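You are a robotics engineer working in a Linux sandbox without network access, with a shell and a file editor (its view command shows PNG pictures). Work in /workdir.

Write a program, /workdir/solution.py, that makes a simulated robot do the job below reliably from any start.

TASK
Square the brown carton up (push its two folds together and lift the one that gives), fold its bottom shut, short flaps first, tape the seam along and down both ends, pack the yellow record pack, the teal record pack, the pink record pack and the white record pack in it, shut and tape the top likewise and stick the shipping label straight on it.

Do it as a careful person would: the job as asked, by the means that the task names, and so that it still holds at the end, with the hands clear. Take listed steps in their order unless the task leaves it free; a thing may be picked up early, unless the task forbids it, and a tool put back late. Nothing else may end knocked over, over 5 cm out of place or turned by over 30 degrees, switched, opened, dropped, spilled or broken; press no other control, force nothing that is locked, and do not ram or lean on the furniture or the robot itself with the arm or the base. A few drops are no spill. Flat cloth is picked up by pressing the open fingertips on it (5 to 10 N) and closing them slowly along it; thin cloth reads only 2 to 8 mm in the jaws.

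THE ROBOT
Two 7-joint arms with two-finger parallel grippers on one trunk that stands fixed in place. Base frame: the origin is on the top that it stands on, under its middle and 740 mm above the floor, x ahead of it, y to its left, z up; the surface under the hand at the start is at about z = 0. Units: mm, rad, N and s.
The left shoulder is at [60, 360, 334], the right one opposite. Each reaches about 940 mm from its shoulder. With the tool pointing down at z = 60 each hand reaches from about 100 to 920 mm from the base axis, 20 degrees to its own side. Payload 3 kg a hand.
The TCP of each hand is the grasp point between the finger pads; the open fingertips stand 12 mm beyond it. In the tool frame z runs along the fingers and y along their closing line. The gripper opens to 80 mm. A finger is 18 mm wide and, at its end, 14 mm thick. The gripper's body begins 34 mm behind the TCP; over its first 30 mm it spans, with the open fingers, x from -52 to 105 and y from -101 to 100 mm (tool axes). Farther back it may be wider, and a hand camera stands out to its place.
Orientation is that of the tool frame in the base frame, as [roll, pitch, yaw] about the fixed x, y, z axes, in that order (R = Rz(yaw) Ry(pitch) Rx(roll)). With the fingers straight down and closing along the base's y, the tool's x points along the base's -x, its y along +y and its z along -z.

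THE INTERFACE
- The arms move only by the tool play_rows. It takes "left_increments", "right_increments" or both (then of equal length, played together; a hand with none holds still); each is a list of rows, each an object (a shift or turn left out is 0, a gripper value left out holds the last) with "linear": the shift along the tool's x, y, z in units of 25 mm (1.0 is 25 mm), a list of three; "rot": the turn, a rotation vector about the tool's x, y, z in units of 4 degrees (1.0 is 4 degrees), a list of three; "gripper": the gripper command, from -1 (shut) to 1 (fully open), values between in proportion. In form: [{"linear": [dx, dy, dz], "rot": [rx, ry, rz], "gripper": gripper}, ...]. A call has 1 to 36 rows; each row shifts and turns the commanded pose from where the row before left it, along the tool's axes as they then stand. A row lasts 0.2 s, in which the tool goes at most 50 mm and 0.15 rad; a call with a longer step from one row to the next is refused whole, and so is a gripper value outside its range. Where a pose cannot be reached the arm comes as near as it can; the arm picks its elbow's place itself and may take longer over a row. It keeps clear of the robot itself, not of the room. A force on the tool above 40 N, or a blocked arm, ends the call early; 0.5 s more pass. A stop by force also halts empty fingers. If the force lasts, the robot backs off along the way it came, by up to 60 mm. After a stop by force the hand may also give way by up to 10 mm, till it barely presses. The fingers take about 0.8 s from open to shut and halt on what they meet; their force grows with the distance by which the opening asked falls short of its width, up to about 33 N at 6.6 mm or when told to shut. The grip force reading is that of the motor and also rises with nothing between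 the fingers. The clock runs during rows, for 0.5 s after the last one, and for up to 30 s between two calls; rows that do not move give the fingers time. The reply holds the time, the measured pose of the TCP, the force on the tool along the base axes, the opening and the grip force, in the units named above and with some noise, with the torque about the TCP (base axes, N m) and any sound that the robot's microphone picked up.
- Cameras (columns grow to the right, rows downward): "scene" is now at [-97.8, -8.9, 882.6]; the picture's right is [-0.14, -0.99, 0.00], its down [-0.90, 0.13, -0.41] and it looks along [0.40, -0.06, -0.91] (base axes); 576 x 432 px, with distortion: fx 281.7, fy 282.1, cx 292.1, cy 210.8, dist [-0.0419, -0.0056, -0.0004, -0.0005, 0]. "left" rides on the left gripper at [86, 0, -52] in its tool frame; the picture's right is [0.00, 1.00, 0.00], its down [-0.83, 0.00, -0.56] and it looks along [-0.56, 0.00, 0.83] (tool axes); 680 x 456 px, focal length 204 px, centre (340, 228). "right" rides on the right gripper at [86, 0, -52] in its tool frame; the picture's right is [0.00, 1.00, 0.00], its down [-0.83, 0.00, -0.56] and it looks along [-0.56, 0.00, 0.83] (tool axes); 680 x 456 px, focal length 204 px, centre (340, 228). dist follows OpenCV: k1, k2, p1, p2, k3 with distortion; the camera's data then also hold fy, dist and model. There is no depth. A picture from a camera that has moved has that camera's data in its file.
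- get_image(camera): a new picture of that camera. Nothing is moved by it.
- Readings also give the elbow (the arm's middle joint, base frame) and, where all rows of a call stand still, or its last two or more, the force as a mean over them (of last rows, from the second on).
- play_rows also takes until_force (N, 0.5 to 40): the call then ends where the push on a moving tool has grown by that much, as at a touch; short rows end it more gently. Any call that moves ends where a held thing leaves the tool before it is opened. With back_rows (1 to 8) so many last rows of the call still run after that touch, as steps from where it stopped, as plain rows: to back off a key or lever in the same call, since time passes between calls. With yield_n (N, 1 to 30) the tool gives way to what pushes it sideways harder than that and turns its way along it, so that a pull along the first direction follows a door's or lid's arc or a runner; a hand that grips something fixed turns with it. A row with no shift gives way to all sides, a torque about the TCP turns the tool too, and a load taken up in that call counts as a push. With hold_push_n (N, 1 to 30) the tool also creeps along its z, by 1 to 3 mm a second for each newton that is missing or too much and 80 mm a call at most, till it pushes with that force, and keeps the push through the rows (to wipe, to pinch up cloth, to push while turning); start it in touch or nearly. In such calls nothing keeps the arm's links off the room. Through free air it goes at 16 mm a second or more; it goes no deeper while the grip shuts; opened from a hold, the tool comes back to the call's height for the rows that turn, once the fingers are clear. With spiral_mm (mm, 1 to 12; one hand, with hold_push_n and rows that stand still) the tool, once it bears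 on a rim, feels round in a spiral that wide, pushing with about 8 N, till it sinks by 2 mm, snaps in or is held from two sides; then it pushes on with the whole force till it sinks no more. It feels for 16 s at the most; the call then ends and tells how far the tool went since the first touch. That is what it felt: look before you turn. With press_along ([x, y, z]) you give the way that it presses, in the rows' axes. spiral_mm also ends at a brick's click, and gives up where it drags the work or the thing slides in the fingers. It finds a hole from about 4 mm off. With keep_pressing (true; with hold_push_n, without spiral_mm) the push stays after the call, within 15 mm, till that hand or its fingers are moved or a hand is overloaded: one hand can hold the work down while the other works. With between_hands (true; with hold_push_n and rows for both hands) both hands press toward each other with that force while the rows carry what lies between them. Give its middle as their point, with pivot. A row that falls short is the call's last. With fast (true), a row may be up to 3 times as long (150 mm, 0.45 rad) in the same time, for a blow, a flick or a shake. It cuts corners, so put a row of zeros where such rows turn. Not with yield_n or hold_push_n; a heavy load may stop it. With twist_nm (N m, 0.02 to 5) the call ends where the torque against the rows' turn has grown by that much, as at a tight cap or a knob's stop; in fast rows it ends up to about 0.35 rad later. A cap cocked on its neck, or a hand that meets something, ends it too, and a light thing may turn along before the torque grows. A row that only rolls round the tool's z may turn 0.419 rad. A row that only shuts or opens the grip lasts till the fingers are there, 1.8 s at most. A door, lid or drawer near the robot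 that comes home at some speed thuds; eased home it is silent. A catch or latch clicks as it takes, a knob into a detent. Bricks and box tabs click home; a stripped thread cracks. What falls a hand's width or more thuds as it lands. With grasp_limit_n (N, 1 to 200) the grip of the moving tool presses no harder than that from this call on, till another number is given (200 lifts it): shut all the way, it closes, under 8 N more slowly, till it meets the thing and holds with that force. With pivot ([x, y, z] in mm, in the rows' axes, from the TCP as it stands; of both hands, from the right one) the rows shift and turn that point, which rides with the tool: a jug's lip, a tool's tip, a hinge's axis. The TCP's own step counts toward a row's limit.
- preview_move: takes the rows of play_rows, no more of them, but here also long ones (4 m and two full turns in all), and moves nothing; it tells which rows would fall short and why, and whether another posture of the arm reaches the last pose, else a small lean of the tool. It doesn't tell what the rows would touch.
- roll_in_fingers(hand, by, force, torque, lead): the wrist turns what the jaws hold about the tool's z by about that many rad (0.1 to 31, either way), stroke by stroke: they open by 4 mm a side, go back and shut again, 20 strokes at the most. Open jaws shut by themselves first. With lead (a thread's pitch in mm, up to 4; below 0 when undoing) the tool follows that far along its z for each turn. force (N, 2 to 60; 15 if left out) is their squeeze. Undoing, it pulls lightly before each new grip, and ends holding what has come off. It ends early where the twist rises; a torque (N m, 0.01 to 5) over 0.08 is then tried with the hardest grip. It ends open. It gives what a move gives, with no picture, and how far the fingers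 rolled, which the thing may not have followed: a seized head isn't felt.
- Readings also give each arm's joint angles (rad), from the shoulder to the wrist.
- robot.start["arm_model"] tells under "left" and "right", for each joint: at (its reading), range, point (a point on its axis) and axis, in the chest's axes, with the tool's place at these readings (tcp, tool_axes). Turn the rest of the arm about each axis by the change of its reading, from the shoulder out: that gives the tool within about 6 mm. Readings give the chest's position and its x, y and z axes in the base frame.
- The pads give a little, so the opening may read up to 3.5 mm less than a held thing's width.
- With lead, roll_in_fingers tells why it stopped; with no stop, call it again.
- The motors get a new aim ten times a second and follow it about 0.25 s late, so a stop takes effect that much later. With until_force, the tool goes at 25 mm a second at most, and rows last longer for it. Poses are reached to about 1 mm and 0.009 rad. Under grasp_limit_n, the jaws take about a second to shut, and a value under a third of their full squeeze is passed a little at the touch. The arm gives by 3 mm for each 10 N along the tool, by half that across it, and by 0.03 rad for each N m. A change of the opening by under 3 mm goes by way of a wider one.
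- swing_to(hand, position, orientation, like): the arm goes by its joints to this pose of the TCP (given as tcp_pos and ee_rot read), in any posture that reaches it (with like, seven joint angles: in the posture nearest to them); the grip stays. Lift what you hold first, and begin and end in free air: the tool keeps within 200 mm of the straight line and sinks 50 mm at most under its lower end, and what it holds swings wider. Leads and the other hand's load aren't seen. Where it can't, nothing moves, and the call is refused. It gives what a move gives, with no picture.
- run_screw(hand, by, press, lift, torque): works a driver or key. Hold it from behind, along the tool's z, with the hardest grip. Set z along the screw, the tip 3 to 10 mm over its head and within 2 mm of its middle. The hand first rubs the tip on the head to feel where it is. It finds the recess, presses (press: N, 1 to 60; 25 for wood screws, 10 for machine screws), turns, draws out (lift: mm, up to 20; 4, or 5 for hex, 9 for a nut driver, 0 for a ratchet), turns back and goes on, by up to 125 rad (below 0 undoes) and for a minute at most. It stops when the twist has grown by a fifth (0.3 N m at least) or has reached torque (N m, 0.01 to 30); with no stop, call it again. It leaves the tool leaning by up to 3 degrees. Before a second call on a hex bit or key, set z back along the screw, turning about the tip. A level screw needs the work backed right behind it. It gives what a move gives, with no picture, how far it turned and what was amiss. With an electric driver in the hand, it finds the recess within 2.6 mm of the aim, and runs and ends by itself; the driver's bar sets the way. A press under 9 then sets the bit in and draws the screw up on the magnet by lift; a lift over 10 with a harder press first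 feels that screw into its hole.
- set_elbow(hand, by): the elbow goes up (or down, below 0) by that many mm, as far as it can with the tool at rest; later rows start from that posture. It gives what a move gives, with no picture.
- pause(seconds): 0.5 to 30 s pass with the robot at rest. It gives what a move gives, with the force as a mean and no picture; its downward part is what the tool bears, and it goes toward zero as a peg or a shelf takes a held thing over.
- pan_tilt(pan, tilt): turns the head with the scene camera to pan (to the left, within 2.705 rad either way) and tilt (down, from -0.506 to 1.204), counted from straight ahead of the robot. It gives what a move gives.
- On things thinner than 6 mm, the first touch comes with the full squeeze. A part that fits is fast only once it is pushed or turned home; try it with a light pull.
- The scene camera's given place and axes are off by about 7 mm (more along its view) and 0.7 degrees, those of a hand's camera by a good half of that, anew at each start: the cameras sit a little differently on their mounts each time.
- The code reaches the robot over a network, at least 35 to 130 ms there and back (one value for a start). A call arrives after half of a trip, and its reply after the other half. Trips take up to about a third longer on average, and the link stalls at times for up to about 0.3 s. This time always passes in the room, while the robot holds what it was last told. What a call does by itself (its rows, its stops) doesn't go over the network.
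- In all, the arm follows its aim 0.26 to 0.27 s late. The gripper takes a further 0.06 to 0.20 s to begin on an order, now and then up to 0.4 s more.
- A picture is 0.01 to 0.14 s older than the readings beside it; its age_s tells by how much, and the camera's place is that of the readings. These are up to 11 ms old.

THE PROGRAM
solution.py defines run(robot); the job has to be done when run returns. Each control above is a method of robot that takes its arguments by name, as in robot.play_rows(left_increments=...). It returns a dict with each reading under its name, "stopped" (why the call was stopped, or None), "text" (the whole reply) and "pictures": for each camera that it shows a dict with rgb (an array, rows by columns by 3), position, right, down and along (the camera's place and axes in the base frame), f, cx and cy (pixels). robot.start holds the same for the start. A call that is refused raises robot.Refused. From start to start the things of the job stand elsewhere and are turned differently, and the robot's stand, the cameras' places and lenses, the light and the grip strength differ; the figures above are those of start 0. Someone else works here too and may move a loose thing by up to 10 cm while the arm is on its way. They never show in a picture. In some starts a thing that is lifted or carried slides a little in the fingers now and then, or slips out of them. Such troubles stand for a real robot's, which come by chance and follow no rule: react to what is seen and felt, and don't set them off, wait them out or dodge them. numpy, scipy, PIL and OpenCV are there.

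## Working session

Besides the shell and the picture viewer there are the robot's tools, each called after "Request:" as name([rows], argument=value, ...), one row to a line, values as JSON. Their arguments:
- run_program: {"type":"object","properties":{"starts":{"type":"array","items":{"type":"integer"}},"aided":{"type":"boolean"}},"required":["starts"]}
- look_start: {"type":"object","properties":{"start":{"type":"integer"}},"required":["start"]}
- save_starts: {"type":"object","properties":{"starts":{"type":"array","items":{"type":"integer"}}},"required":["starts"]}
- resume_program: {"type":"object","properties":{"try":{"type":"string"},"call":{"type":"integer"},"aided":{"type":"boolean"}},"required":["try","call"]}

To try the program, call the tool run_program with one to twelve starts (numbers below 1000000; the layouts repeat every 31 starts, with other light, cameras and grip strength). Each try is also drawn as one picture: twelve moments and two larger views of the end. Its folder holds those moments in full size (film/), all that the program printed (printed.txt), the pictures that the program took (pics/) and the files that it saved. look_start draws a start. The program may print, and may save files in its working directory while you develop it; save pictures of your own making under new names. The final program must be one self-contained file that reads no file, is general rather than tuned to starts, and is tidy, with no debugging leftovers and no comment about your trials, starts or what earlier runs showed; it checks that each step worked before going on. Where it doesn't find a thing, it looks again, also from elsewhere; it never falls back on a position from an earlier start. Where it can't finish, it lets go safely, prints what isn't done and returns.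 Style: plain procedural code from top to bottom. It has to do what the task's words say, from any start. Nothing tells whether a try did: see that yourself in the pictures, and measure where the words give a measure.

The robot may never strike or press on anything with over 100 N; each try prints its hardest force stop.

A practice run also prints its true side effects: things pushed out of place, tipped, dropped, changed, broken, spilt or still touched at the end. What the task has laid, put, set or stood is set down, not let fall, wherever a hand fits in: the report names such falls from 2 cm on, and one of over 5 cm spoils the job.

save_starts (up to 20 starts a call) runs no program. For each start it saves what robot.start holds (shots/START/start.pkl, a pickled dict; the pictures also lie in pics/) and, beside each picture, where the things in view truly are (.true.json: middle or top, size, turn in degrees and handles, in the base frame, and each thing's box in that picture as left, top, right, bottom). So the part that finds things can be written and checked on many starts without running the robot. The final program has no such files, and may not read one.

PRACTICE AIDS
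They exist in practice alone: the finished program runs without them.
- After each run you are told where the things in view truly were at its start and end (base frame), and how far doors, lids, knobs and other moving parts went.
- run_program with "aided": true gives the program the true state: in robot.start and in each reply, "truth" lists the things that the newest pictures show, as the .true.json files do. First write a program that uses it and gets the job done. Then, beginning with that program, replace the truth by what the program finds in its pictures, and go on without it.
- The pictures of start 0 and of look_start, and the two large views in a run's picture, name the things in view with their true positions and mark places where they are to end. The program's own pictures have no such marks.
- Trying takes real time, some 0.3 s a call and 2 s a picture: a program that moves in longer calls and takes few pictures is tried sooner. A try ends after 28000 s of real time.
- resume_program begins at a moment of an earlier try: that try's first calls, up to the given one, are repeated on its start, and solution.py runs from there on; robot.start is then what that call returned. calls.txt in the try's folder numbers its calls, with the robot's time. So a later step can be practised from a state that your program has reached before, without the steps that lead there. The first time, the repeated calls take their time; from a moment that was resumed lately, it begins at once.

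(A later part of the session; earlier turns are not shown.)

Request:
run_program(starts=[322,323,324,325,326,327,328,329,330,331,332,333], aided=false)

```text
start 322: the program ran to its end; ended at 1229 s after 623 calls; force stops 0; side effects: none; picture: runs/098_start322/film.png
truly, at the start (base frame, mm): yellow record pack middle [82.0, 162.0, 92.0], turned -92.0 degrees; brown carton inside top [121.0, -83.0, 94.0], turned -92.0 degrees; teal record pack middle [182.0, 184.0, 92.0], turned -88.0 degrees; pink record pack middle [289.0, 162.0, 92.0], turned -101.0 degrees; white record pack middle [401.0, 169.0, 92.0], turned -82.0 degrees; shipping label middle [290.0, -450.0, 75.0], turned -84.0 degrees; leaflet middle [522.0, -262.0, 133.0], turned -91.0 degrees; brown carton back top flap middle [360.0, -273.0, 12.0], turned to 0.0 degrees (shut 90.0, open 0.0); label feeder middle [316.0, -447.0, 38.0], turned -84.0 degrees
truly, at the end (base frame, mm): brown carton middle [411.0, 65.0, 105.0], turned -88.0 degrees; shipping label middle [368.0, 65.0, 210.0], turned 3.0 degrees; guide pillar middle [129.0, -1100.0, 53.0], turned 90.0 degrees; guide pillar middle [129.0, -1160.0, 53.0], turned 90.0 degrees; red tape gun middle [202.0, -643.0, 29.0], turned -2.0 degrees; centre pin middle [129.0, -1220.0, 42.0], turned 90.0 degrees; setting board middle [104.0, -1200.0, 17.0], turned -90.0 degrees
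truly, parts that move: brown carton back top flap turns from 90 (shut) to 0 (open) degrees: 0 at the start, -128.5 to 90.2 on the way, 89.7 at the end; brown carton back wall turns from 90 (shut) to 0 (open) degrees: 178 at the start, 46.3 to 178 on the way, 90.2 at the end; brown carton left top flap turns from 90 (shut) to 0 (open) degrees: 0 at the start, 0 to 91 on the way, 89.7 at the end; brown carton front top flap turns from 90 (shut) to 0 (open) degrees: 0 at the start, -128.3 to 90.3 on the way, 90 at the end; brown carton left wall turns from 90 (shut) to 0 (open) degrees: 2 at the start, 2 to 133.7 on the way, 89.8 at the end; brown carton left bottom flap turns from 90 (shut) to 0 (open) degrees: 0 at the start, 0 to 93.7 on the way, 89.7 at the end; brown carton back bottom flap turns from 90 (shut) to 0 (open) degrees: 0 at the start, -1.2 to 90 on the way, 89.9 at the end; brown carton front bottom flap turns from 90 (shut) to 0 (open) degrees: 0 at the start, -1.4 to 90 on the way, 90 at the end

start 323: the program ran to its end; ended at 1247 s after 606 calls; force stops 0; side effects: none; picture: runs/098_start323/film.png
truly, at the start (base frame, mm): brown carton middle [210.0, -48.0, 2.0], turned -105.0 degrees; yellow record pack middle [126.0, 170.0, 92.0], turned -70.0 degrees; brown carton inside top [116.0, -23.0, 94.0], turned -105.0 degrees; teal record pack middle [216.0, 235.0, 92.0], turned -102.0 degrees; pink record pack middle [313.0, 220.0, 92.0], turned -95.0 degrees; white record pack middle [404.0, 241.0, 92.0], turned -80.0 degrees; shipping label middle [415.0, -424.0, 75.0], turned -106.0 degrees; leaflet middle [548.0, -107.0, 133.0], turned -90.0 degrees; brown carton left top flap middle [354.0, -71.0, 9.0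], turned to 0.0 degrees (shut 90.0, open 0.0); brown carton front top flap middle [353.0, -87.0, 2.0], turned to 0.0 degrees (shut 90.0, open 0.0); brown carton back top flap middle [307.0, -260.0, 12.0], turned to 0.0 degrees (shut 90.0, open 0.0)
truly, at the end (base frame, mm): brown carton middle [407.0, 62.0, 105.0], turned -87.0 degrees; shipping label middle [361.0, 61.0, 210.0], turned 2.0 degrees; guide pillar middle [129.0, -1050.0, 53.0], turned 90.0 degrees; guide pillar middle [129.0, -1110.0, 53.0], turned 90.0 degrees; centre pin middle [129.0, -1170.0, 42.0], turned 90.0 degrees; setting board middle [104.0, -1150.0, 17.0], turned -90.0 degrees; nickel stamper middle [299.0, -1160.0, 51.0], turned 90.0 degrees; red tape gun middle [223.0, -595.0, 29.0], turned 1.0 degrees; stamper stand middle [299.0, -1160.0, 26.0], turned 90.0 degrees
truly, parts that move: brown carton left top flap turns from 90 (shut) to 0 (open) degrees: 0 at the start, 0 to 90.9 on the way, 89.7 at the end; brown carton front top flap turns from 90 (shut) to 0 (open) degrees: 0 at the start, -129.2 to 90.3 on the way, 90 at the end; brown carton back top flap turns from 90 (shut) to 0 (open) degrees: 0 at the start, -128.1 to 90.3 on the way, 89.7 at the end; brown carton back wall turns from 90 (shut) to 0 (open) degrees: 178 at the start, 46.4 to 178 on the way, 90.2 at the end; brown carton left wall turns from 90 (shut) to 0 (open) degrees: 2 at the start, 2 to 133.6 on the way, 89.8 at the end; brown carton back bottom flap turns from 90 (shut) to 0 (open) degrees: 0 at the start, 0 to 90.1 on the way, 89.9 at the end; brown carton left bottom flap turns from 90 (shut) to 0 (open) degrees: 0 at the start, 0 to 93.6 on the way, 89.7 at the end; brown carton right top flap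 turns from 90 (shut) to 0 (open) degrees: -0 at the start, -0 to 90.9 on the way, 89.7 at the end

start 324: the program ran to its end; ended at 1276 s after 633 calls; force stops 0; side effects: none; picture: runs/098_start324/film.png
truly, at the start (base frame, mm): yellow record pack middle [107.0, 128.0, 92.0], turned -63.0 degrees; brown carton inside top [108.0, -85.0, 94.0], turned -101.0 degrees; teal record pack middle [213.0, 179.0, 92.0], turned -95.0 degrees; pink record pack middle [305.0, 201.0, 92.0], turned -86.0 degrees; white record pack middle [423.0, 179.0, 92.0], turned -83.0 degrees; shipping label middle [359.0, -489.0, 75.0], turned -81.0 degrees; leaflet middle [543.0, -182.0, 133.0], turned -91.0 degrees; label feeder middle [385.0, -485.0, 38.0], turned -81.0 degrees
truly, at the end (base frame, mm): brown carton middle [408.0, 60.0, 105.0], turned -88.0 degrees; shipping label middle [363.0, 57.0, 210.0], turned 2.0 degrees; guide pillar middle [129.0, -1100.0, 53.0], turned 90.0 degrees; guide pillar middle [129.0, -1160.0, 53.0], turned 90.0 degrees; centre pin middle [129.0, -1220.0, 42.0], turned 90.0 degrees; setting board middle [104.0, -1200.0, 17.0], turned -90.0 degrees
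truly, parts that move: brown carton back top flap turns from 90 (shut) to 0 (open) degrees: 0 at the start, -129.2 to 90.2 on the way, 89.7 at the end; brown carton left top flap turns from 90 (shut) to 0 (open) degrees: 0 at the start, 0 to 91.3 on the way, 89.7 at the end; brown carton front top flap turns from 90 (shut) to 0 (open) degrees: 0 at the start, -128.6 to 90.3 on the way, 90 at the end; brown carton left wall turns from 90 (shut) to 0 (open) degrees: 2 at the start, 2 to 134 on the way, 89.8 at the end; brown carton back wall turns from 90 (shut) to 0 (open) degrees: 178 at the start, 46 to 178 on the way, 90.2 at the end; brown carton left bottom flap turns from 90 (shut) to 0 (open) degrees: 0 at the start, 0 to 92.4 on the way, 89.7 at the end; brown carton front bottom flap turns from 90 (shut) to 0 (open) degrees: 0 at the start, -1.5 to 90 on the way, 90 at the end; brown carton right top flap turns from 90 (shut) to 0 (open) degrees: -0 at the start, -0 to 90.3 on the way, 89.7 at the end

start 325: the program ran to its end; ended at 1270 s after 658 calls; force stops 0; side effects: none; picture: runs/098_start325/film.png
truly, at the start (base frame, mm): yellow record pack middle [124.0, 167.0, 92.0], turned -89.0 degrees; brown carton inside top [70.0, -128.0, 94.0], turned -89.0 degrees; teal record pack middle [227.0, 192.0, 92.0], turned -101.0 degrees; pink record pack middle [303.0, 196.0, 92.0], turned -93.0 degrees; white record pack middle [418.0, 179.0, 92.0], turned -106.0 degrees; shipping label middle [371.0, -508.0, 75.0], turned -75.0 degrees; leaflet middle [543.0, -182.0, 133.0], turned -91.0 degrees; brown carton back top flap middle [319.0, -303.0, 12.0], turned to 0.0 degrees (shut 90.0, open 0.0); brown carton left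 top flap middle [311.0, -108.0, 9.0], turned to 0.0 degrees (shut 90.0, open 0.0); brown carton front top flap middle [315.0, -123.0, 2.0], turned to 0.0 degrees (shut 90.0, open 0.0); label feeder middle [396.0, -501.0, 38.0], turned -75.0 degrees
truly, at the end (base frame, mm): brown carton middle [407.0, 64.0, 105.0], turned -87.0 degrees; shipping label middle [366.0, 63.0, 210.0], turned 4.0 degrees; guide pillar middle [129.0, -1100.0, 53.0], turned 90.0 degrees; guide pillar middle [129.0, -1160.0, 53.0], turned 90.0 degrees; red tape gun middle [138.0, -607.0, 29.0], turned -20.0 degrees; centre pin middle [129.0, -1220.0, 42.0], turned 90.0 degrees; setting board middle [104.0, -1200.0, 17.0], turned -90.0 degrees
truly, parts that move: brown carton back top flap turns from 90 (shut) to 0 (open) degrees: 0 at the start, -127.8 to 90.3 on the way, 89.7 at the end; brown carton left top flap turns from 90 (shut) to 0 (open) degrees: 0 at the start, 0 to 91.6 on the way, 89.7 at the end; brown carton front top flap turns from 90 (shut) to 0 (open) degrees: 0 at the start, -128.4 to 90.3 on the way, 90 at the end; brown carton back wall turns from 90 (shut) to 0 (open) degrees: 178 at the start, 46.2 to 178 on the way, 90.2 at the end; brown carton left wall turns from 90 (shut) to 0 (open) degrees: 2 at the start, 2 to 133.8 on the way, 89.8 at the end; brown carton right top flap turns from 90 (shut) to 0 (open) degrees: -0 at the start, -0 to 90.9 on the way, 89.7 at the end; brown carton right wall turns from 90 (shut) to 0 (open) degrees: 2 at the start, 2 to 133.8 on the way, 89.8 at the end; brown carton back bottom flap turns from 90 (shut) to 0 (open) degrees: 0 at the start, -1.5 to 90 on the way, 89.9 at the end

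start 326: the program ran to its end; ended at 1236 s after 631 calls; force stops 0; side effects: none; picture: runs/098_start326/film.png
truly, at the start (base frame, mm): yellow record pack middle [118.0, 153.0, 92.0], turned -67.0 degrees; brown carton inside top [88.0, -73.0, 94.0], turned -91.0 degrees; teal record pack middle [233.0, 209.0, 92.0], turned -88.0 degrees; pink record pack middle [312.0, 190.0, 92.0], turned -84.0 degrees; white record pack middle [403.0, 190.0, 92.0], turned -107.0 degrees; shipping label middle [259.0, -462.0, 75.0], turned -69.0 degrees; leaflet middle [537.0, -216.0, 133.0], turned -88.0 degrees; brown carton back top flap middle [330.0, -257.0, 12.0], turned to 0.0 degrees (shut 90.0, open 0.0); brown carton left top flap middle [330.0, -62.0, 9.0], turned to 0.0 degrees (shut 90.0, open 0.0); brown carton front top flap middle [334.0, -77.0, 2.0], turned to 0.0 degrees (shut 90.0, open 0.0)
truly, at the end (base frame, mm): brown carton middle [408.0, 66.0, 105.0], turned -87.0 degrees; shipping label middle [364.0, 66.0, 210.0], turned 3.0 degrees; guide pillar middle [129.0, -1100.0, 53.0], turned 90.0 degrees; guide pillar middle [129.0, -1160.0, 53.0], turned 90.0 degrees; centre pin middle [129.0, -1220.0, 42.0], turned 90.0 degrees; setting board middle [104.0, -1200.0, 17.0], turned -90.0 degrees; red tape gun middle [248.0, -612.0, 29.0], turned 1.0 degrees
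truly, parts that move: brown carton back top flap turns from 90 (shut) to 0 (open) degrees: 0 at the start, -128 to 90.3 on the way, 89.7 at the end; brown carton left top flap turns from 90 (shut) to 0 (open) degrees: 0 at the start, 0 to 90.6 on the way, 89.7 at the end; brown carton front top flap turns from 90 (shut) to 0 (open) degrees: 0 at the start, -129 to 90.3 on the way, 90 at the end; brown carton back wall turns from 90 (shut) to 0 (open) degrees: 178 at the start, 46.2 to 178 on the way, 90.2 at the end; brown carton left wall turns from 90 (shut) to 0 (open) degrees: 2 at the start, 2 to 133.8 on the way, 89.8 at the end; brown carton back bottom flap turns from 90 (shut) to 0 (open) degrees: 0 at the start, 0 to 90.3 on the way, 90 at the end; brown carton left bottom flap turns from 90 (shut) to 0 (open) degrees: 0 at the start, 0 to 93.3 on the way, 89.7 at the end; brown carton right wall turns from 90 (shut) to 0 (open) degrees: 2 at the start, 2 to 133.8 on the way, 89.8 at the end

start 327: the program ran to its end; ended at 1274 s after 644 calls; force stops 0; side effects: none; picture: runs/098_start327/film.png
truly, at the start (base frame, mm): yellow record pack middle [132.0, 170.0, 92.0], turned -100.0 degrees; brown carton inside top [94.0, -104.0, 94.0], turned -79.0 degrees; teal record pack middle [248.0, 198.0, 92.0], turned -90.0 degrees; pink record pack middle [311.0, 177.0, 92.0], turned -98.0 degrees; white record pack middle [415.0, 133.0, 92.0], turned -121.0 degrees; shipping label middle [373.0, -508.0, 75.0], turned -90.0 degrees; leaflet middle [535.0, -206.0, 133.0], turned -93.0 degrees; brown carton back top flap middle [370.0, -234.0, 12.0], turned to -0.1 degrees (shut 90.0, open 0.0); brown carton front top flap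 middle [336.0, -57.0, 2.0], turned to 0.0 degrees (shut 90.0, open 0.0); brown carton left top flap middle [329.0, -43.0, 9.0], turned to 0.0 degrees (shut 90.0, open 0.0)
truly, at the end (base frame, mm): brown carton middle [410.0, 61.0, 105.0], turned -89.0 degrees; shipping label middle [367.0, 62.0, 210.0], turned 1.0 degrees; guide pillar middle [129.0, -1100.0, 53.0], turned 90.0 degrees; guide pillar middle [129.0, -1160.0, 53.0], turned 90.0 degrees; red tape gun middle [151.0, -644.0, 29.0], turned -8.0 degrees; centre pin middle [129.0, -1220.0, 42.0], turned 90.0 degrees; setting board middle [104.0, -1200.0, 17.0], turned -90.0 degrees
truly, parts that move: brown carton back top flap turns from 90 (shut) to 0 (open) degrees: -0.1 at the start, -128.3 to 90.3 on the way, 89.7 at the end; brown carton front top flap turns from 90 (shut) to 0 (open) degrees: 0 at the start, -130.4 to 90.3 on the way, 90 at the end; brown carton left top flap turns from 90 (shut) to 0 (open) degrees: 0 at the start, 0 to 91.2 on the way, 89.7 at the end; brown carton back wall turns from 90 (shut) to 0 (open) degrees: 178 at the start, 46.3 to 178 on the way, 90.2 at the end; brown carton left wall turns from 90 (shut) to 0 (open) degrees: 2 at the start, 2 to 133.7 on the way, 89.8 at the end; brown carton back bottom flap turns from 90 (shut) to 0 (open) degrees: 0 at the start, -1.5 to 90 on the way, 89.9 at the end; brown carton left bottom flap turns from 90 (shut) to 0 (open) degrees: 0 at the start, 0 to 93.6 on the way, 89.7 at the end; brown carton front bottom flap turns from 90 (shut) to 0 (open) degrees: 0 at the start, -1.5 to 90 on the way, 90 at the end

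start 328: the program ran to its end; ended at 1258 s after 640 calls; force stops 0; side effects: none; picture: runs/098_start328/film.png
truly, at the start (base frame, mm): yellow record pack middle [97.0, 125.0, 92.0], turned -77.0 degrees; brown carton inside top [133.0, -103.0, 94.0], turned -110.0 degrees; teal record pack middle [217.0, 153.0, 92.0], turned -112.0 degrees; pink record pack middle [307.0, 151.0, 92.0], turned -93.0 degrees; white record pack middle [423.0, 157.0, 92.0], turned -84.0 degrees; shipping label middle [362.0, -468.0, 75.0], turned -93.0 degrees; leaflet middle [539.0, -162.0, 133.0], turned -90.0 degrees; label feeder middle [388.0, -470.0, 38.0], turned -93.0 degrees
truly, at the end (base frame, mm): brown carton middle [407.0, 54.0, 105.0], turned -91.0 degrees; shipping label middle [364.0, 56.0, 210.0], turned 1.0 degrees; guide pillar middle [129.0, -1100.0, 53.0], turned 90.0 degrees; guide pillar middle [129.0, -1160.0, 53.0], turned 90.0 degrees; centre pin middle [129.0, -1220.0, 42.0], turned 90.0 degrees; setting board middle [104.0, -1200.0, 17.0], turned -90.0 degrees
truly, parts that move: brown carton back top flap turns from 90 (shut) to 0 (open) degrees: 0 at the start, -128.5 to 90.2 on the way, 89.6 at the end; brown carton left top flap turns from 90 (shut) to 0 (open) degrees: 0 at the start, 0 to 91 on the way, 89.7 at the end; brown carton front top flap turns from 90 (shut) to 0 (open) degrees: 0 at the start, -129 to 90.2 on the way, 90 at the end; brown carton left wall turns from 90 (shut) to 0 (open) degrees: 2 at the start, 2 to 133.5 on the way, 89.8 at the end; brown carton back wall turns from 90 (shut) to 0 (open) degrees: 178 at the start, 46.5 to 178 on the way, 90.2 at the end; brown carton left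 bottom flap turns from 90 (shut) to 0 (open) degrees: 0 at the start, 0 to 94.4 on the way, 89.7 at the end; brown carton front bottom flap turns from 90 (shut) to 0 (open) degrees: 0 at the start, -0.2 to 90.1 on the way, 89.9 at the end; brown carton right top flap turns from 90 (shut) to 0 (open) degrees: -0 at the start, -0 to 90.3 on the way, 89.7 at the end

start 329: the program ran to its end; ended at 1295 s after 667 calls; force stops 0; side effects: none; picture: runs/098_start329/film.png
truly, at the start (base frame, mm): yellow record pack middle [141.0, 177.0, 92.0], turned -109.0 degrees; brown carton inside top [104.0, -69.0, 94.0], turned -93.0 degrees; teal record pack middle [241.0, 152.0, 92.0], turned -94.0 degrees; pink record pack middle [315.0, 176.0, 92.0], turned -87.0 degrees; white record pack middle [408.0, 140.0, 92.0], turned -79.0 degrees; shipping label middle [363.0, -510.0, 75.0], turned -93.0 degrees; leaflet middle [526.0, -206.0, 133.0], turned -93.0 degrees; brown carton back top flap middle [341.0, -261.0, 12.0], turned to 0.0 degrees (shut 90.0, open 0.0); brown carton left top flap middle [347.0, -66.0, 9.0], turned to 0.0 degrees (shut 90.0, open 0.0)
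truly, at the end (base frame, mm): brown carton middle [412.0, 63.0, 105.0], turned -87.0 degrees; shipping label middle [369.0, 60.0, 210.0], turned 0.0 degrees; guide pillar middle [129.0, -1100.0, 53.0], turned 90.0 degrees; guide pillar middle [129.0, -1160.0, 53.0], turned 90.0 degrees; centre pin middle [129.0, -1220.0, 42.0], turned 90.0 degrees; setting board middle [104.0, -1200.0, 17.0], turned -90.0 degrees; red tape gun middle [146.0, -551.0, 29.0], turned -8.0 degrees
truly, parts that move: brown carton back top flap turns from 90 (shut) to 0 (open) degrees: 0 at the start, -129.5 to 90 on the way, 89.6 at the end; brown carton left top flap turns from 90 (shut) to 0 (open) degrees: 0 at the start, 0 to 90.9 on the way, 89.7 at the end; brown carton front top flap turns from 90 (shut) to 0 (open) degrees: 0 at the start, -128.9 to 90.3 on the way, 89.9 at the end; brown carton back wall turns from 90 (shut) to 0 (open) degrees: 178 at the start, 46.5 to 178 on the way, 90.2 at the end; brown carton left wall turns from 90 (shut) to 0 (open) degrees: 2 at the start, 2 to 133.5 on the way, 89.8 at the end; brown carton back bottom flap turns from 90 (shut) to 0 (open) degrees: 0 at the start, 0 to 90 on the way, 89.9 at the end; brown carton left bottom flap turns from 90 (shut) to 0 (open) degrees: 0 at the start, 0 to 94 on the way, 89.7 at the end; brown carton front bottom flap turns from 90 (shut) to 0 (open) degrees: 0 at the start, 0 to 90 on the way, 89.9 at the end
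Trouble in putting the tape gun back: it slipped out of the fingers

start 330: the program ran to its end; ended at 1145 s after 578 calls; force stops 4, the hardest at 46 N; side effects: none; picture: runs/098_start330/film.png
truly, at the start (base frame, mm): yellow record pack middle [84.0, 123.0, 92.0], turned -96.0 degrees; brown carton inside top [115.0, -111.0, 94.0], turned -91.0 degrees; teal record pack middle [211.0, 142.0, 92.0], turned -85.0 degrees; pink record pack middle [305.0, 129.0, 92.0], turned -101.0 degrees; white record pack middle [408.0, 189.0, 92.0], turned -109.0 degrees; shipping label middle [412.0, -483.0, 75.0], turned -109.0 degrees; leaflet middle [533.0, -168.0, 133.0], turned -88.0 degrees; brown carton back top flap middle [359.0, -293.0, 12.0], turned to 0.0 degrees (shut 90.0, open 0.0); label feeder middle [437.0, -491.0, 38.0], turned -109.0 degrees; brown carton left top flap middle [357.0, -98.0, 9.0], turned to 0.0 degrees (shut 90.0, open 0.0); brown carton front top flap middle [361.0, -113.0, 2.0], turned to 0.0 degrees (shut 90.0, open 0.0)
truly, at the end (base frame, mm): brown carton middle [454.0, 50.0, 105.0], turned -90.0 degrees; yellow record pack middle [436.0, 52.0, 99.0], turned -90.0 degrees; teal record pack middle [404.0, 54.0, 99.0], turned -90.0 degrees; pink record pack middle [346.0, 55.0, 100.0], turned -90.0 degrees; white record pack middle [314.0, 53.0, 100.0], turned 90.0 degrees; shipping label middle [412.0, -483.0, 75.0], turned -109.0 degrees; guide pillar middle [129.0, -1100.0, 53.0], turned 90.0 degrees; guide pillar middle [129.0, -1160.0, 53.0], turned 90.0 degrees; red tape gun middle [161.0, -655.0, 29.0], turned 22.0 degrees; centre pin middle [129.0, -1220.0, 42.0], turned 90.0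 degrees; setting board middle [104.0, -1200.0, 17.0], turned -90.0 degrees
truly, parts that move: brown carton back top flap turns from 90 (shut) to 0 (open) degrees: 0 at the start, -128.1 to 2.5 on the way, -71.5 at the end; brown carton left top flap turns from 90 (shut) to 0 (open) degrees: 0 at the start, 0 to 0.3 on the way, 0.2 at the end; brown carton front top flap turns from 90 (shut) to 0 (open) degrees: 0 at the start, -129.9 to 1.7 on the way, -72.7 at the end; brown carton left wall turns from 90 (shut) to 0 (open) degrees: 2 at the start, 2 to 134.3 on the way, 89.6 at the end; brown carton back wall turns from 90 (shut) to 0 (open) degrees: 178 at the start, 45.7 to 178 on the way, 90.4 at the end; brown carton left bottom flap turns from 90 (shut) to 0 (open) degrees: 0 at the start, 0 to 91.5 on the way, 89.7 at the end; brown carton front bottom flap turns from 90 (shut) to 0 (open) degrees: 0 at the start, 0 to 90.2 on the way, 89.8 at the end; brown carton back bottom flap turns from 90 (shut) to 0 (open) degrees: 0 at the start, 0 to 90.3 on the way, 89.8 at the end
Trouble in packing the white pack: stopped in row 12 (right hand): the force on the tool passed its limit at 41 N (the readings are from after the stop); the commanded pose is now the measured one
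Trouble in packing the white pack: stopped in row 12 (right hand): the force on the tool passed its limit at 44 N (the readings are from after the stop); the commanded pose is now the measured one
Trouble in packing the white pack: stopped in row 18 (right hand): the force on the tool passed its limit at 40 N (the readings are from after the stop); the commanded pose is now the measured one
Trouble in packing the white pack: stopped in row 18 (right hand): the force on the tool passed its limit at 46 N (the readings are from after the stop); the commanded pose is now the measured one
Trouble in shutting and taping the top: no posture of the arms reaches there
Trouble in shutting and taping the top: no posture of the arms reaches there
Trouble in shutting and taping the top: no posture of the arms reaches there
Trouble in shutting and taping the top: no posture of the arms reaches there
Trouble in shutting and taping the top: no posture of the arms reaches there
Trouble in shutting and taping the top: no posture of the arms reaches there
Trouble in shutting and taping the top: no posture of the arms reaches there
Trouble in shutting and taping the top: no posture of the arms reaches there
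Not done: shutting and taping the top; laying the tape gun aside; taking the label; laying it on the carton; wiping it down; putting the tape gun back; drawing the hands back

start 331: the program ran to its end; ended at 1240 s after 638 calls; force stops 0; side effects: none; picture: runs/098_start331/film.png
truly, at the start (base frame, mm): brown carton middle [186.0, -146.0, 2.0], turned -97.0 degrees; yellow record pack middle [132.0, 146.0, 92.0], turned -76.0 degrees; brown carton inside top [90.0, -133.0, 94.0], turned -97.0 degrees; teal record pack middle [215.0, 135.0, 92.0], turned -85.0 degrees; pink record pack middle [285.0, 142.0, 92.0], turned -89.0 degrees; white record pack middle [406.0, 95.0, 92.0], turned -75.0 degrees; shipping label middle [369.0, -537.0, 75.0], turned -109.0 degrees; leaflet middle [523.0, -235.0, 133.0], turned -92.0 degrees; brown carton back top flap middle [311.0, -343.0, 12.0], turned to 0.0 degrees (shut 90.0, open 0.0); brown carton front top flap middle [334.0, -164.0, 2.0], turned to 0.0 degrees (shut 90.0, open 0.0); brown carton left top flap middle [332.0, -149.0, 9.0], turned to 0.0 degrees (shut 90.0, open 0.0); label feeder middle [394.0, -545.0, 38.0], turned -109.0 degrees; brown carton back wall middle [163.0, -324.0, 12.0], turned to 178.0 degrees (shut 90.0, open 0.0)
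truly, at the end (base frame, mm): brown carton middle [412.0, 62.0, 105.0], turned -87.0 degrees; shipping label middle [368.0, 62.0, 210.0], turned 3.0 degrees; guide pillar middle [129.0, -1150.0, 53.0], turned 90.0 degrees; guide pillar middle [129.0, -1210.0, 53.0], turned 90.0 degrees; red tape gun middle [137.0, -567.0, 29.0], turned 1.0 degrees
truly, parts that move: brown carton back top flap turns from 90 (shut) to 0 (open) degrees: 0 at the start, -128.4 to 90.2 on the way, 89.6 at the end; brown carton front top flap turns from 90 (shut) to 0 (open) degrees: 0 at the start, -129.7 to 90.3 on the way, 89.9 at the end; brown carton left top flap turns from 90 (shut) to 0 (open) degrees: 0 at the start, 0 to 91.1 on the way, 89.7 at the end; brown carton back wall turns from 90 (shut) to 0 (open) degrees: 178 at the start, 46.4 to 178 on the way, 90.2 at the end; brown carton left wall turns from 90 (shut) to 0 (open) degrees: 2 at the start, 2 to 133.6 on the way, 89.8 at the end; brown carton left bottom flap turns from 90 (shut) to 0 (open) degrees: 0 at the start, 0 to 94.2 on the way, 89.7 at the end; brown carton front bottom flap turns from 90 (shut) to 0 (open) degrees: 0 at the start, -0.4 to 90 on the way, 89.8 at the end; brown carton right top flap turns from 90 (shut) to 0 (open) degrees: -0 at the start, -0 to 91.2 on the way, 89.7 at the end

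start 332: the program ran to its end; ended at 1271 s after 644 calls; force stops 1, the hardest at 42 N; side effects: none; picture: runs/098_start332/film.png
truly, at the start (base frame, mm): yellow record pack middle [98.0, 80.0, 92.0], turned -76.0 degrees; brown carton inside top [79.0, -138.0, 94.0], turned -97.0 degrees; teal record pack middle [233.0, 126.0, 92.0], turned -100.0 degrees; pink record pack middle [304.0, 149.0, 92.0], turned -94.0 degrees; white record pack middle [399.0, 89.0, 92.0], turned -72.0 degrees; shipping label middle [387.0, -526.0, 75.0], turned -99.0 degrees; label feeder middle [412.0, -530.0, 38.0], turned -99.0 degrees; leaflet middle [537.0, -235.0, 133.0], turned -91.0 degrees; brown carton back top flap middle [301.0, -347.0, 12.0], turned to 0.0 degrees (shut 90.0, open 0.0)
truly, at the end (base frame, mm): brown carton middle [418.0, 71.0, 105.0], turned -87.0 degrees; shipping label middle [375.0, 71.0, 210.0], turned 2.0 degrees; guide pillar middle [129.0, -1150.0, 53.0], turned 90.0 degrees; guide pillar middle [129.0, -1210.0, 53.0], turned 90.0 degrees; red tape gun middle [158.0, -616.0, 29.0], turned 14.0 degrees
truly, parts that move: brown carton back top flap turns from 90 (shut) to 0 (open) degrees: 0 at the start, -128.5 to 90.3 on the way, 89.7 at the end; brown carton left top flap turns from 90 (shut) to 0 (open) degrees: 0 at the start, 0 to 90 on the way, 89.7 at the end; brown carton front top flap turns from 90 (shut) to 0 (open) degrees: 0 at the start, -129.1 to 90.3 on the way, 90 at the end; brown carton left wall turns from 90 (shut) to 0 (open) degrees: 2 at the start, 2 to 133.8 on the way, 89.8 at the end; brown carton back wall turns from 90 (shut) to 0 (open) degrees: 178 at the start,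 46.2 to 178 on the way, 90.2 at the end; brown carton left bottom flap turns from 90 (shut) to 0 (open) degrees: 0 at the start, 0 to 93.7 on the way, 89.7 at the end; brown carton front bottom flap turns from 90 (shut) to 0 (open) degrees: 0 at the start, 0 to 90 on the way, 89.9 at the end; brown carton right top flap turns from 90 (shut) to 0 (open) degrees: -0 at the start, -0 to 91.1 on the way, 89.7 at the end

start 333: the program ran to its end; ended at 1318 s after 641 calls; force stops 1, the hardest at 46 N; side effects: none; picture: runs/098_start333/film.png
truly, at the start (base frame, mm): brown carton middle [235.0, -171.0, 2.0], turned -92.0 degrees; yellow record pack middle [147.0, 86.0, 92.0], turned -95.0 degrees; brown carton inside top [138.0, -167.0, 94.0], turned -92.0 degrees; teal record pack middle [234.0, 159.0, 92.0], turned -97.0 degrees; pink record pack middle [307.0, 93.0, 92.0], turned -82.0 degrees; white record pack middle [401.0, 94.0, 92.0], turned -84.0 degrees; shipping label middle [388.0, -561.0, 75.0], turned -70.0 degrees; brown carton back top flap middle [377.0, -356.0, 12.0], turned to 0.0 degrees (shut 90.0, open 0.0); label feeder middle [412.0, -552.0, 38.0], turned -70.0 degrees; leaflet middle [544.0, -214.0, 133.0], turned -88.0 degrees; brown carton back wall middle [228.0, -351.0, 12.0], turned to 178.0 degrees (shut 90.0, open 0.0); brown carton front top flap middle [384.0, -177.0, 2.0], turned to 0.0 degrees (shut 90.0, open 0.0); brown carton left top flap middle [381.0, -161.0, 9.0], turned to 0.0 degrees (shut 90.0, open 0.0); brown carton left wall middle [236.0, -156.0, 9.0], turned to 2.0 degrees (shut 90.0, open 0.0); red tape gun middle [134.0, -636.0, 29.0], turned -7.0 degrees; brown carton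 back bottom flap middle [80.0, -345.0, 12.0], turned to 0.0 degrees (shut 90.0, open 0.0)
truly, at the end (base frame, mm): brown carton middle [419.0, 65.0, 105.0], turned -89.0 degrees; shipping label middle [370.0, 64.0, 210.0], turned 1.0 degrees; guide pillar middle [129.0, -1150.0, 53.0], turned 90.0 degrees; red tape gun middle [132.0, -637.0, 29.0], turned -7.0 degrees; guide pillar middle [129.0, -1210.0, 53.0], turned 90.0 degrees
truly, parts that move: brown carton back top flap turns from 90 (shut) to 0 (open) degrees: 0 at the start, -128.3 to 90 on the way, 89.5 at the end; brown carton back wall turns from 90 (shut) to 0 (open) degrees: 178 at the start, 46.8 to 178 on the way, 90.2 at the end; brown carton front top flap turns from 90 (shut) to 0 (open) degrees: 0 at the start, -129.3 to 90.2 on the way, 89.9 at the end; brown carton left top flap turns from 90 (shut) to 0 (open) degrees: 0 at the start, 0 to 91 on the way, 89.7 at the end; brown carton left wall turns from 90 (shut) to 0 (open) degrees: 2 at the start, 2 to 133.2 on the way, 89.8 at the end; brown carton back bottom flap turns from 90 (shut) to 0 (open) degrees: 0 at the start, -1.5 to 90 on the way, 89.9 at the end; brown carton left bottom flap turns from 90 (shut) to 0 (open) degrees: 0 at the start, 0 to 94.1 on the way, 89.7 at the end; brown carton front bottom flap turns from 90 (shut) to 0 (open) degrees: 0 at the start, -1.5 to 90 on the way, 90 at the end
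```

```bash
cd /workdir/dev; OMP_NUM_THREADS=1 python3 fin.py '098*'
```

```text
322 56 100% 64 60 100% 64 | 323 60 100% 58 60 100% 58 | 324 60 99% 56 64 99% 56 | 325 64 100% 60 56 100% 60 | 326 60 100% 58 56 100% 58 | 327 60 100% 60 60 100% 60 | 328 64 100% 66 52 100% 64 | 329 62 100% 58 56 100% 60 | 330 60 100% 64 - - - | 331 56 100% 56 60 100% 58 | 332 62 100% 60 56 100% 60 | 333 56 99% 56 62 100% 58 | 
```

View /workdir/runs/098_start330/film.png

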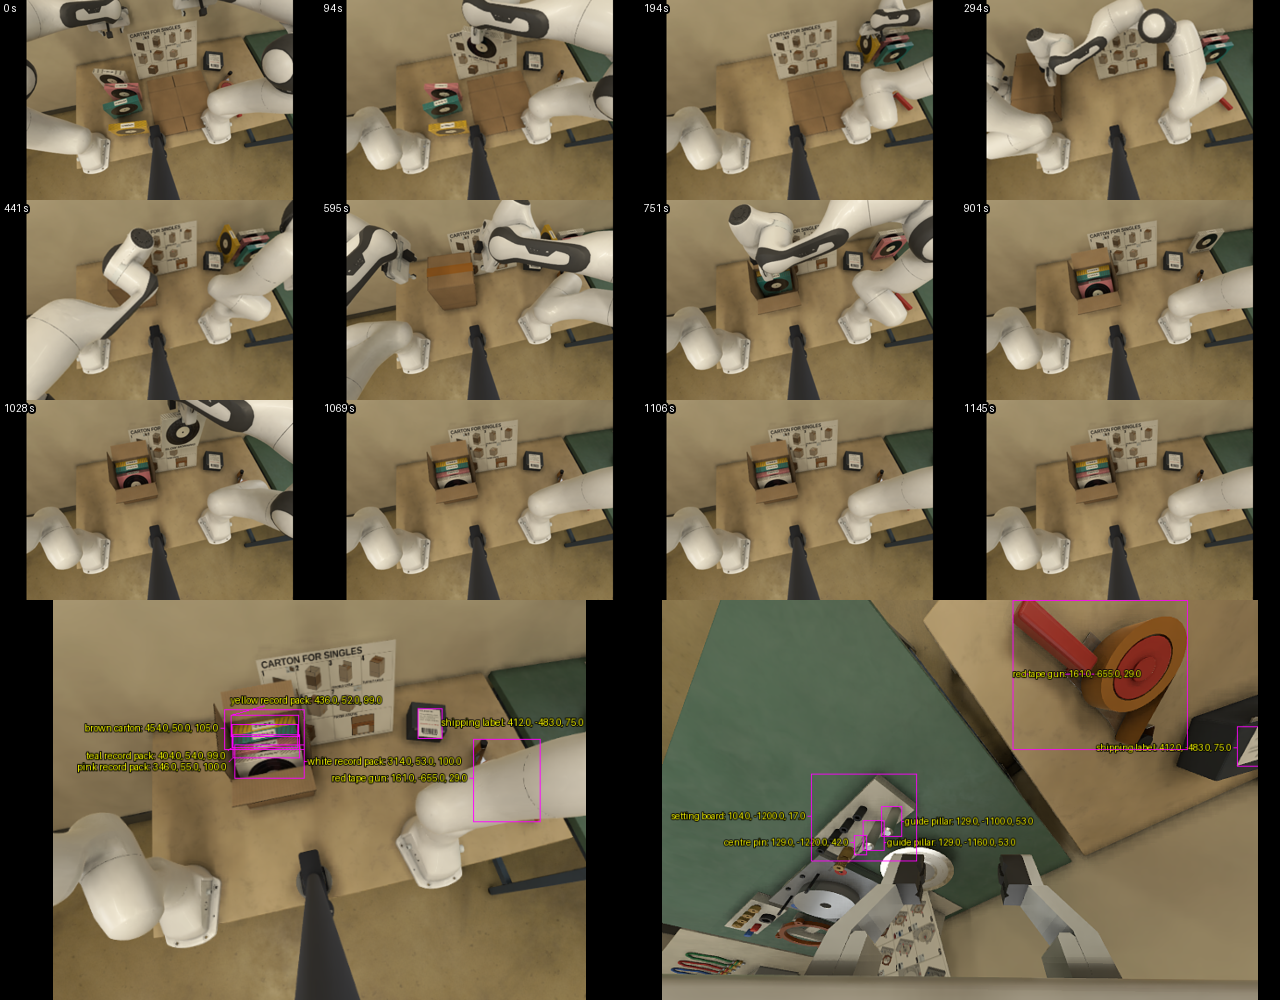

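```bash
cd /workdir/runs/098_start330; ls; ls pics | grep png | tail -70 | tr '\n' ' '; grep -n -i "stop" calls.txt | cut -c1-260 | tail -30
```

```text
calls.txt
film
film.png
pics
printed.txt
solution.py
315_right.png 321_right.png 329_left.png 330_right.png 331_scene.png 338_left.png 339_right.png 340_scene.png 355_left.png 356_right.png 357_scene.png 371_right.png 374_right.png 378_scene.png 380_right.png 386_right.png 387_scene.png 391_right.png 393_right.png 397_scene.png 399_right.png 405_right.png 406_scene.png 414_right.png 416_right.png 420_scene.png 422_right.png 428_right.png 429_scene.png 435_right.png 437_right.png 441_scene.png 443_right.png 452_right.png 457_right.png 461_scene.png 464_right.png 466_right.png 470_scene.png 472_right.png 481_right.png 486_right.png 490_scene.png 493_right.png 495_right.png 499_scene.png 501_right.png 510_right.png 515_right.png 519_scene.png 522_right.png 524_right.png 528_scene.png 530_right.png 542_right.png 547_right.png 551_scene.png 554_right.png 556_right.png 560_scene.png 562_right.png 568_right.png 569_scene.png 576_scene.png 582_scene.png 588_scene.png 594_scene.png 600_scene.png 606_scene.png 612_scene.png 
```

```bash
cd /workdir/dev && cat pv.py; python3 pv.py 098_start330 3 0.75 386 405 428 429 441 443 499 528 568; sed -n '385,440p' ../runs/098_start330/calls.txt | cut -c1-200
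```

```text
"""pv.py RUN cols scale N... : pictures of a run by number"""
import cv2,numpy as np,sys,glob
run,cols,sc=sys.argv[1],int(sys.argv[2]),float(sys.argv[3])
def im(n):
    f=glob.glob('/workdir/runs/%s/pics/%03d_*.png'%(run,int(n)))[0]; a=np.zeros((400,680,3),'u1'); b=cv2.imread(f)[:400]; a[:b.shape[0],:b.shape[1]]=b
    a=cv2.resize(a,None,fx=sc,fy=sc,interpolation=cv2.INTER_AREA); cv2.putText(a,f.split('/')[-1],(2,12),0,.4,(255,0,0)); return a
I=[im(n) for n in sys.argv[4:]]; I+=[I[0]*0]*(-len(I)%cols)
cv2.imwrite('/tmp/m.png',np.vstack([np.hstack(I[k:k+cols]) for k in range(0,len(I),cols)]))
385 790.0 s play_rows
386 791.9 s play_rows
387 793.3 s play_rows
388 793.4 s get_image
389 793.7 s get_image
390 798.4 s swing_to
391 800.7 s swing_to
392 802.0 s swing_to
393 803.1 s swing_to
394 805.6 s swing_to
395 805.7 s get_image
396 807.3 s play_rows
397 807.4 s get_image
398 808.9 s play_rows
399 810.1 s play_rows
400 815.3 s play_rows
401 815.6 s get_image
402 818.6 s play_rows
403 818.7 s get_image
404 821.8 s play_rows
405 824.4 s play_rows
406 827.4 s play_rows
407 828.5 s swing_to
408 831.3 s swing_to
409 833.8 s swing_to
410 835.4 s swing_to
411 837.1 s play_rows
412 837.2 s get_image
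413 838.5 s play_rows
414 841.5 s play_rows
415 843.7 s play_rows
416 844.7 s play_rows
417 844.8 s get_image
418 847.2 s swing_to
419 849.0 s swing_to
420 849.9 s swing_to
421 850.0 s get_image
422 854.5 s swing_to
423 856.2 s swing_to
424 856.3 s get_image
425 858.0 s play_rows
426 858.2 s get_image
427 859.8 s play_rows
428 861.4 s play_rows
429 866.6 s play_rows
430 866.7 s get_image
431 870.0 s play_rows
432 870.1 s get_image
433 873.4 s play_rows
434 876.0 s play_rows
435 878.2 s play_rows
436 879.3 s swing_to
437 882.4 s swing_to
438 884.7 s swing_to
439 887.1 s swing_to
440 888.8 s play_rows
```

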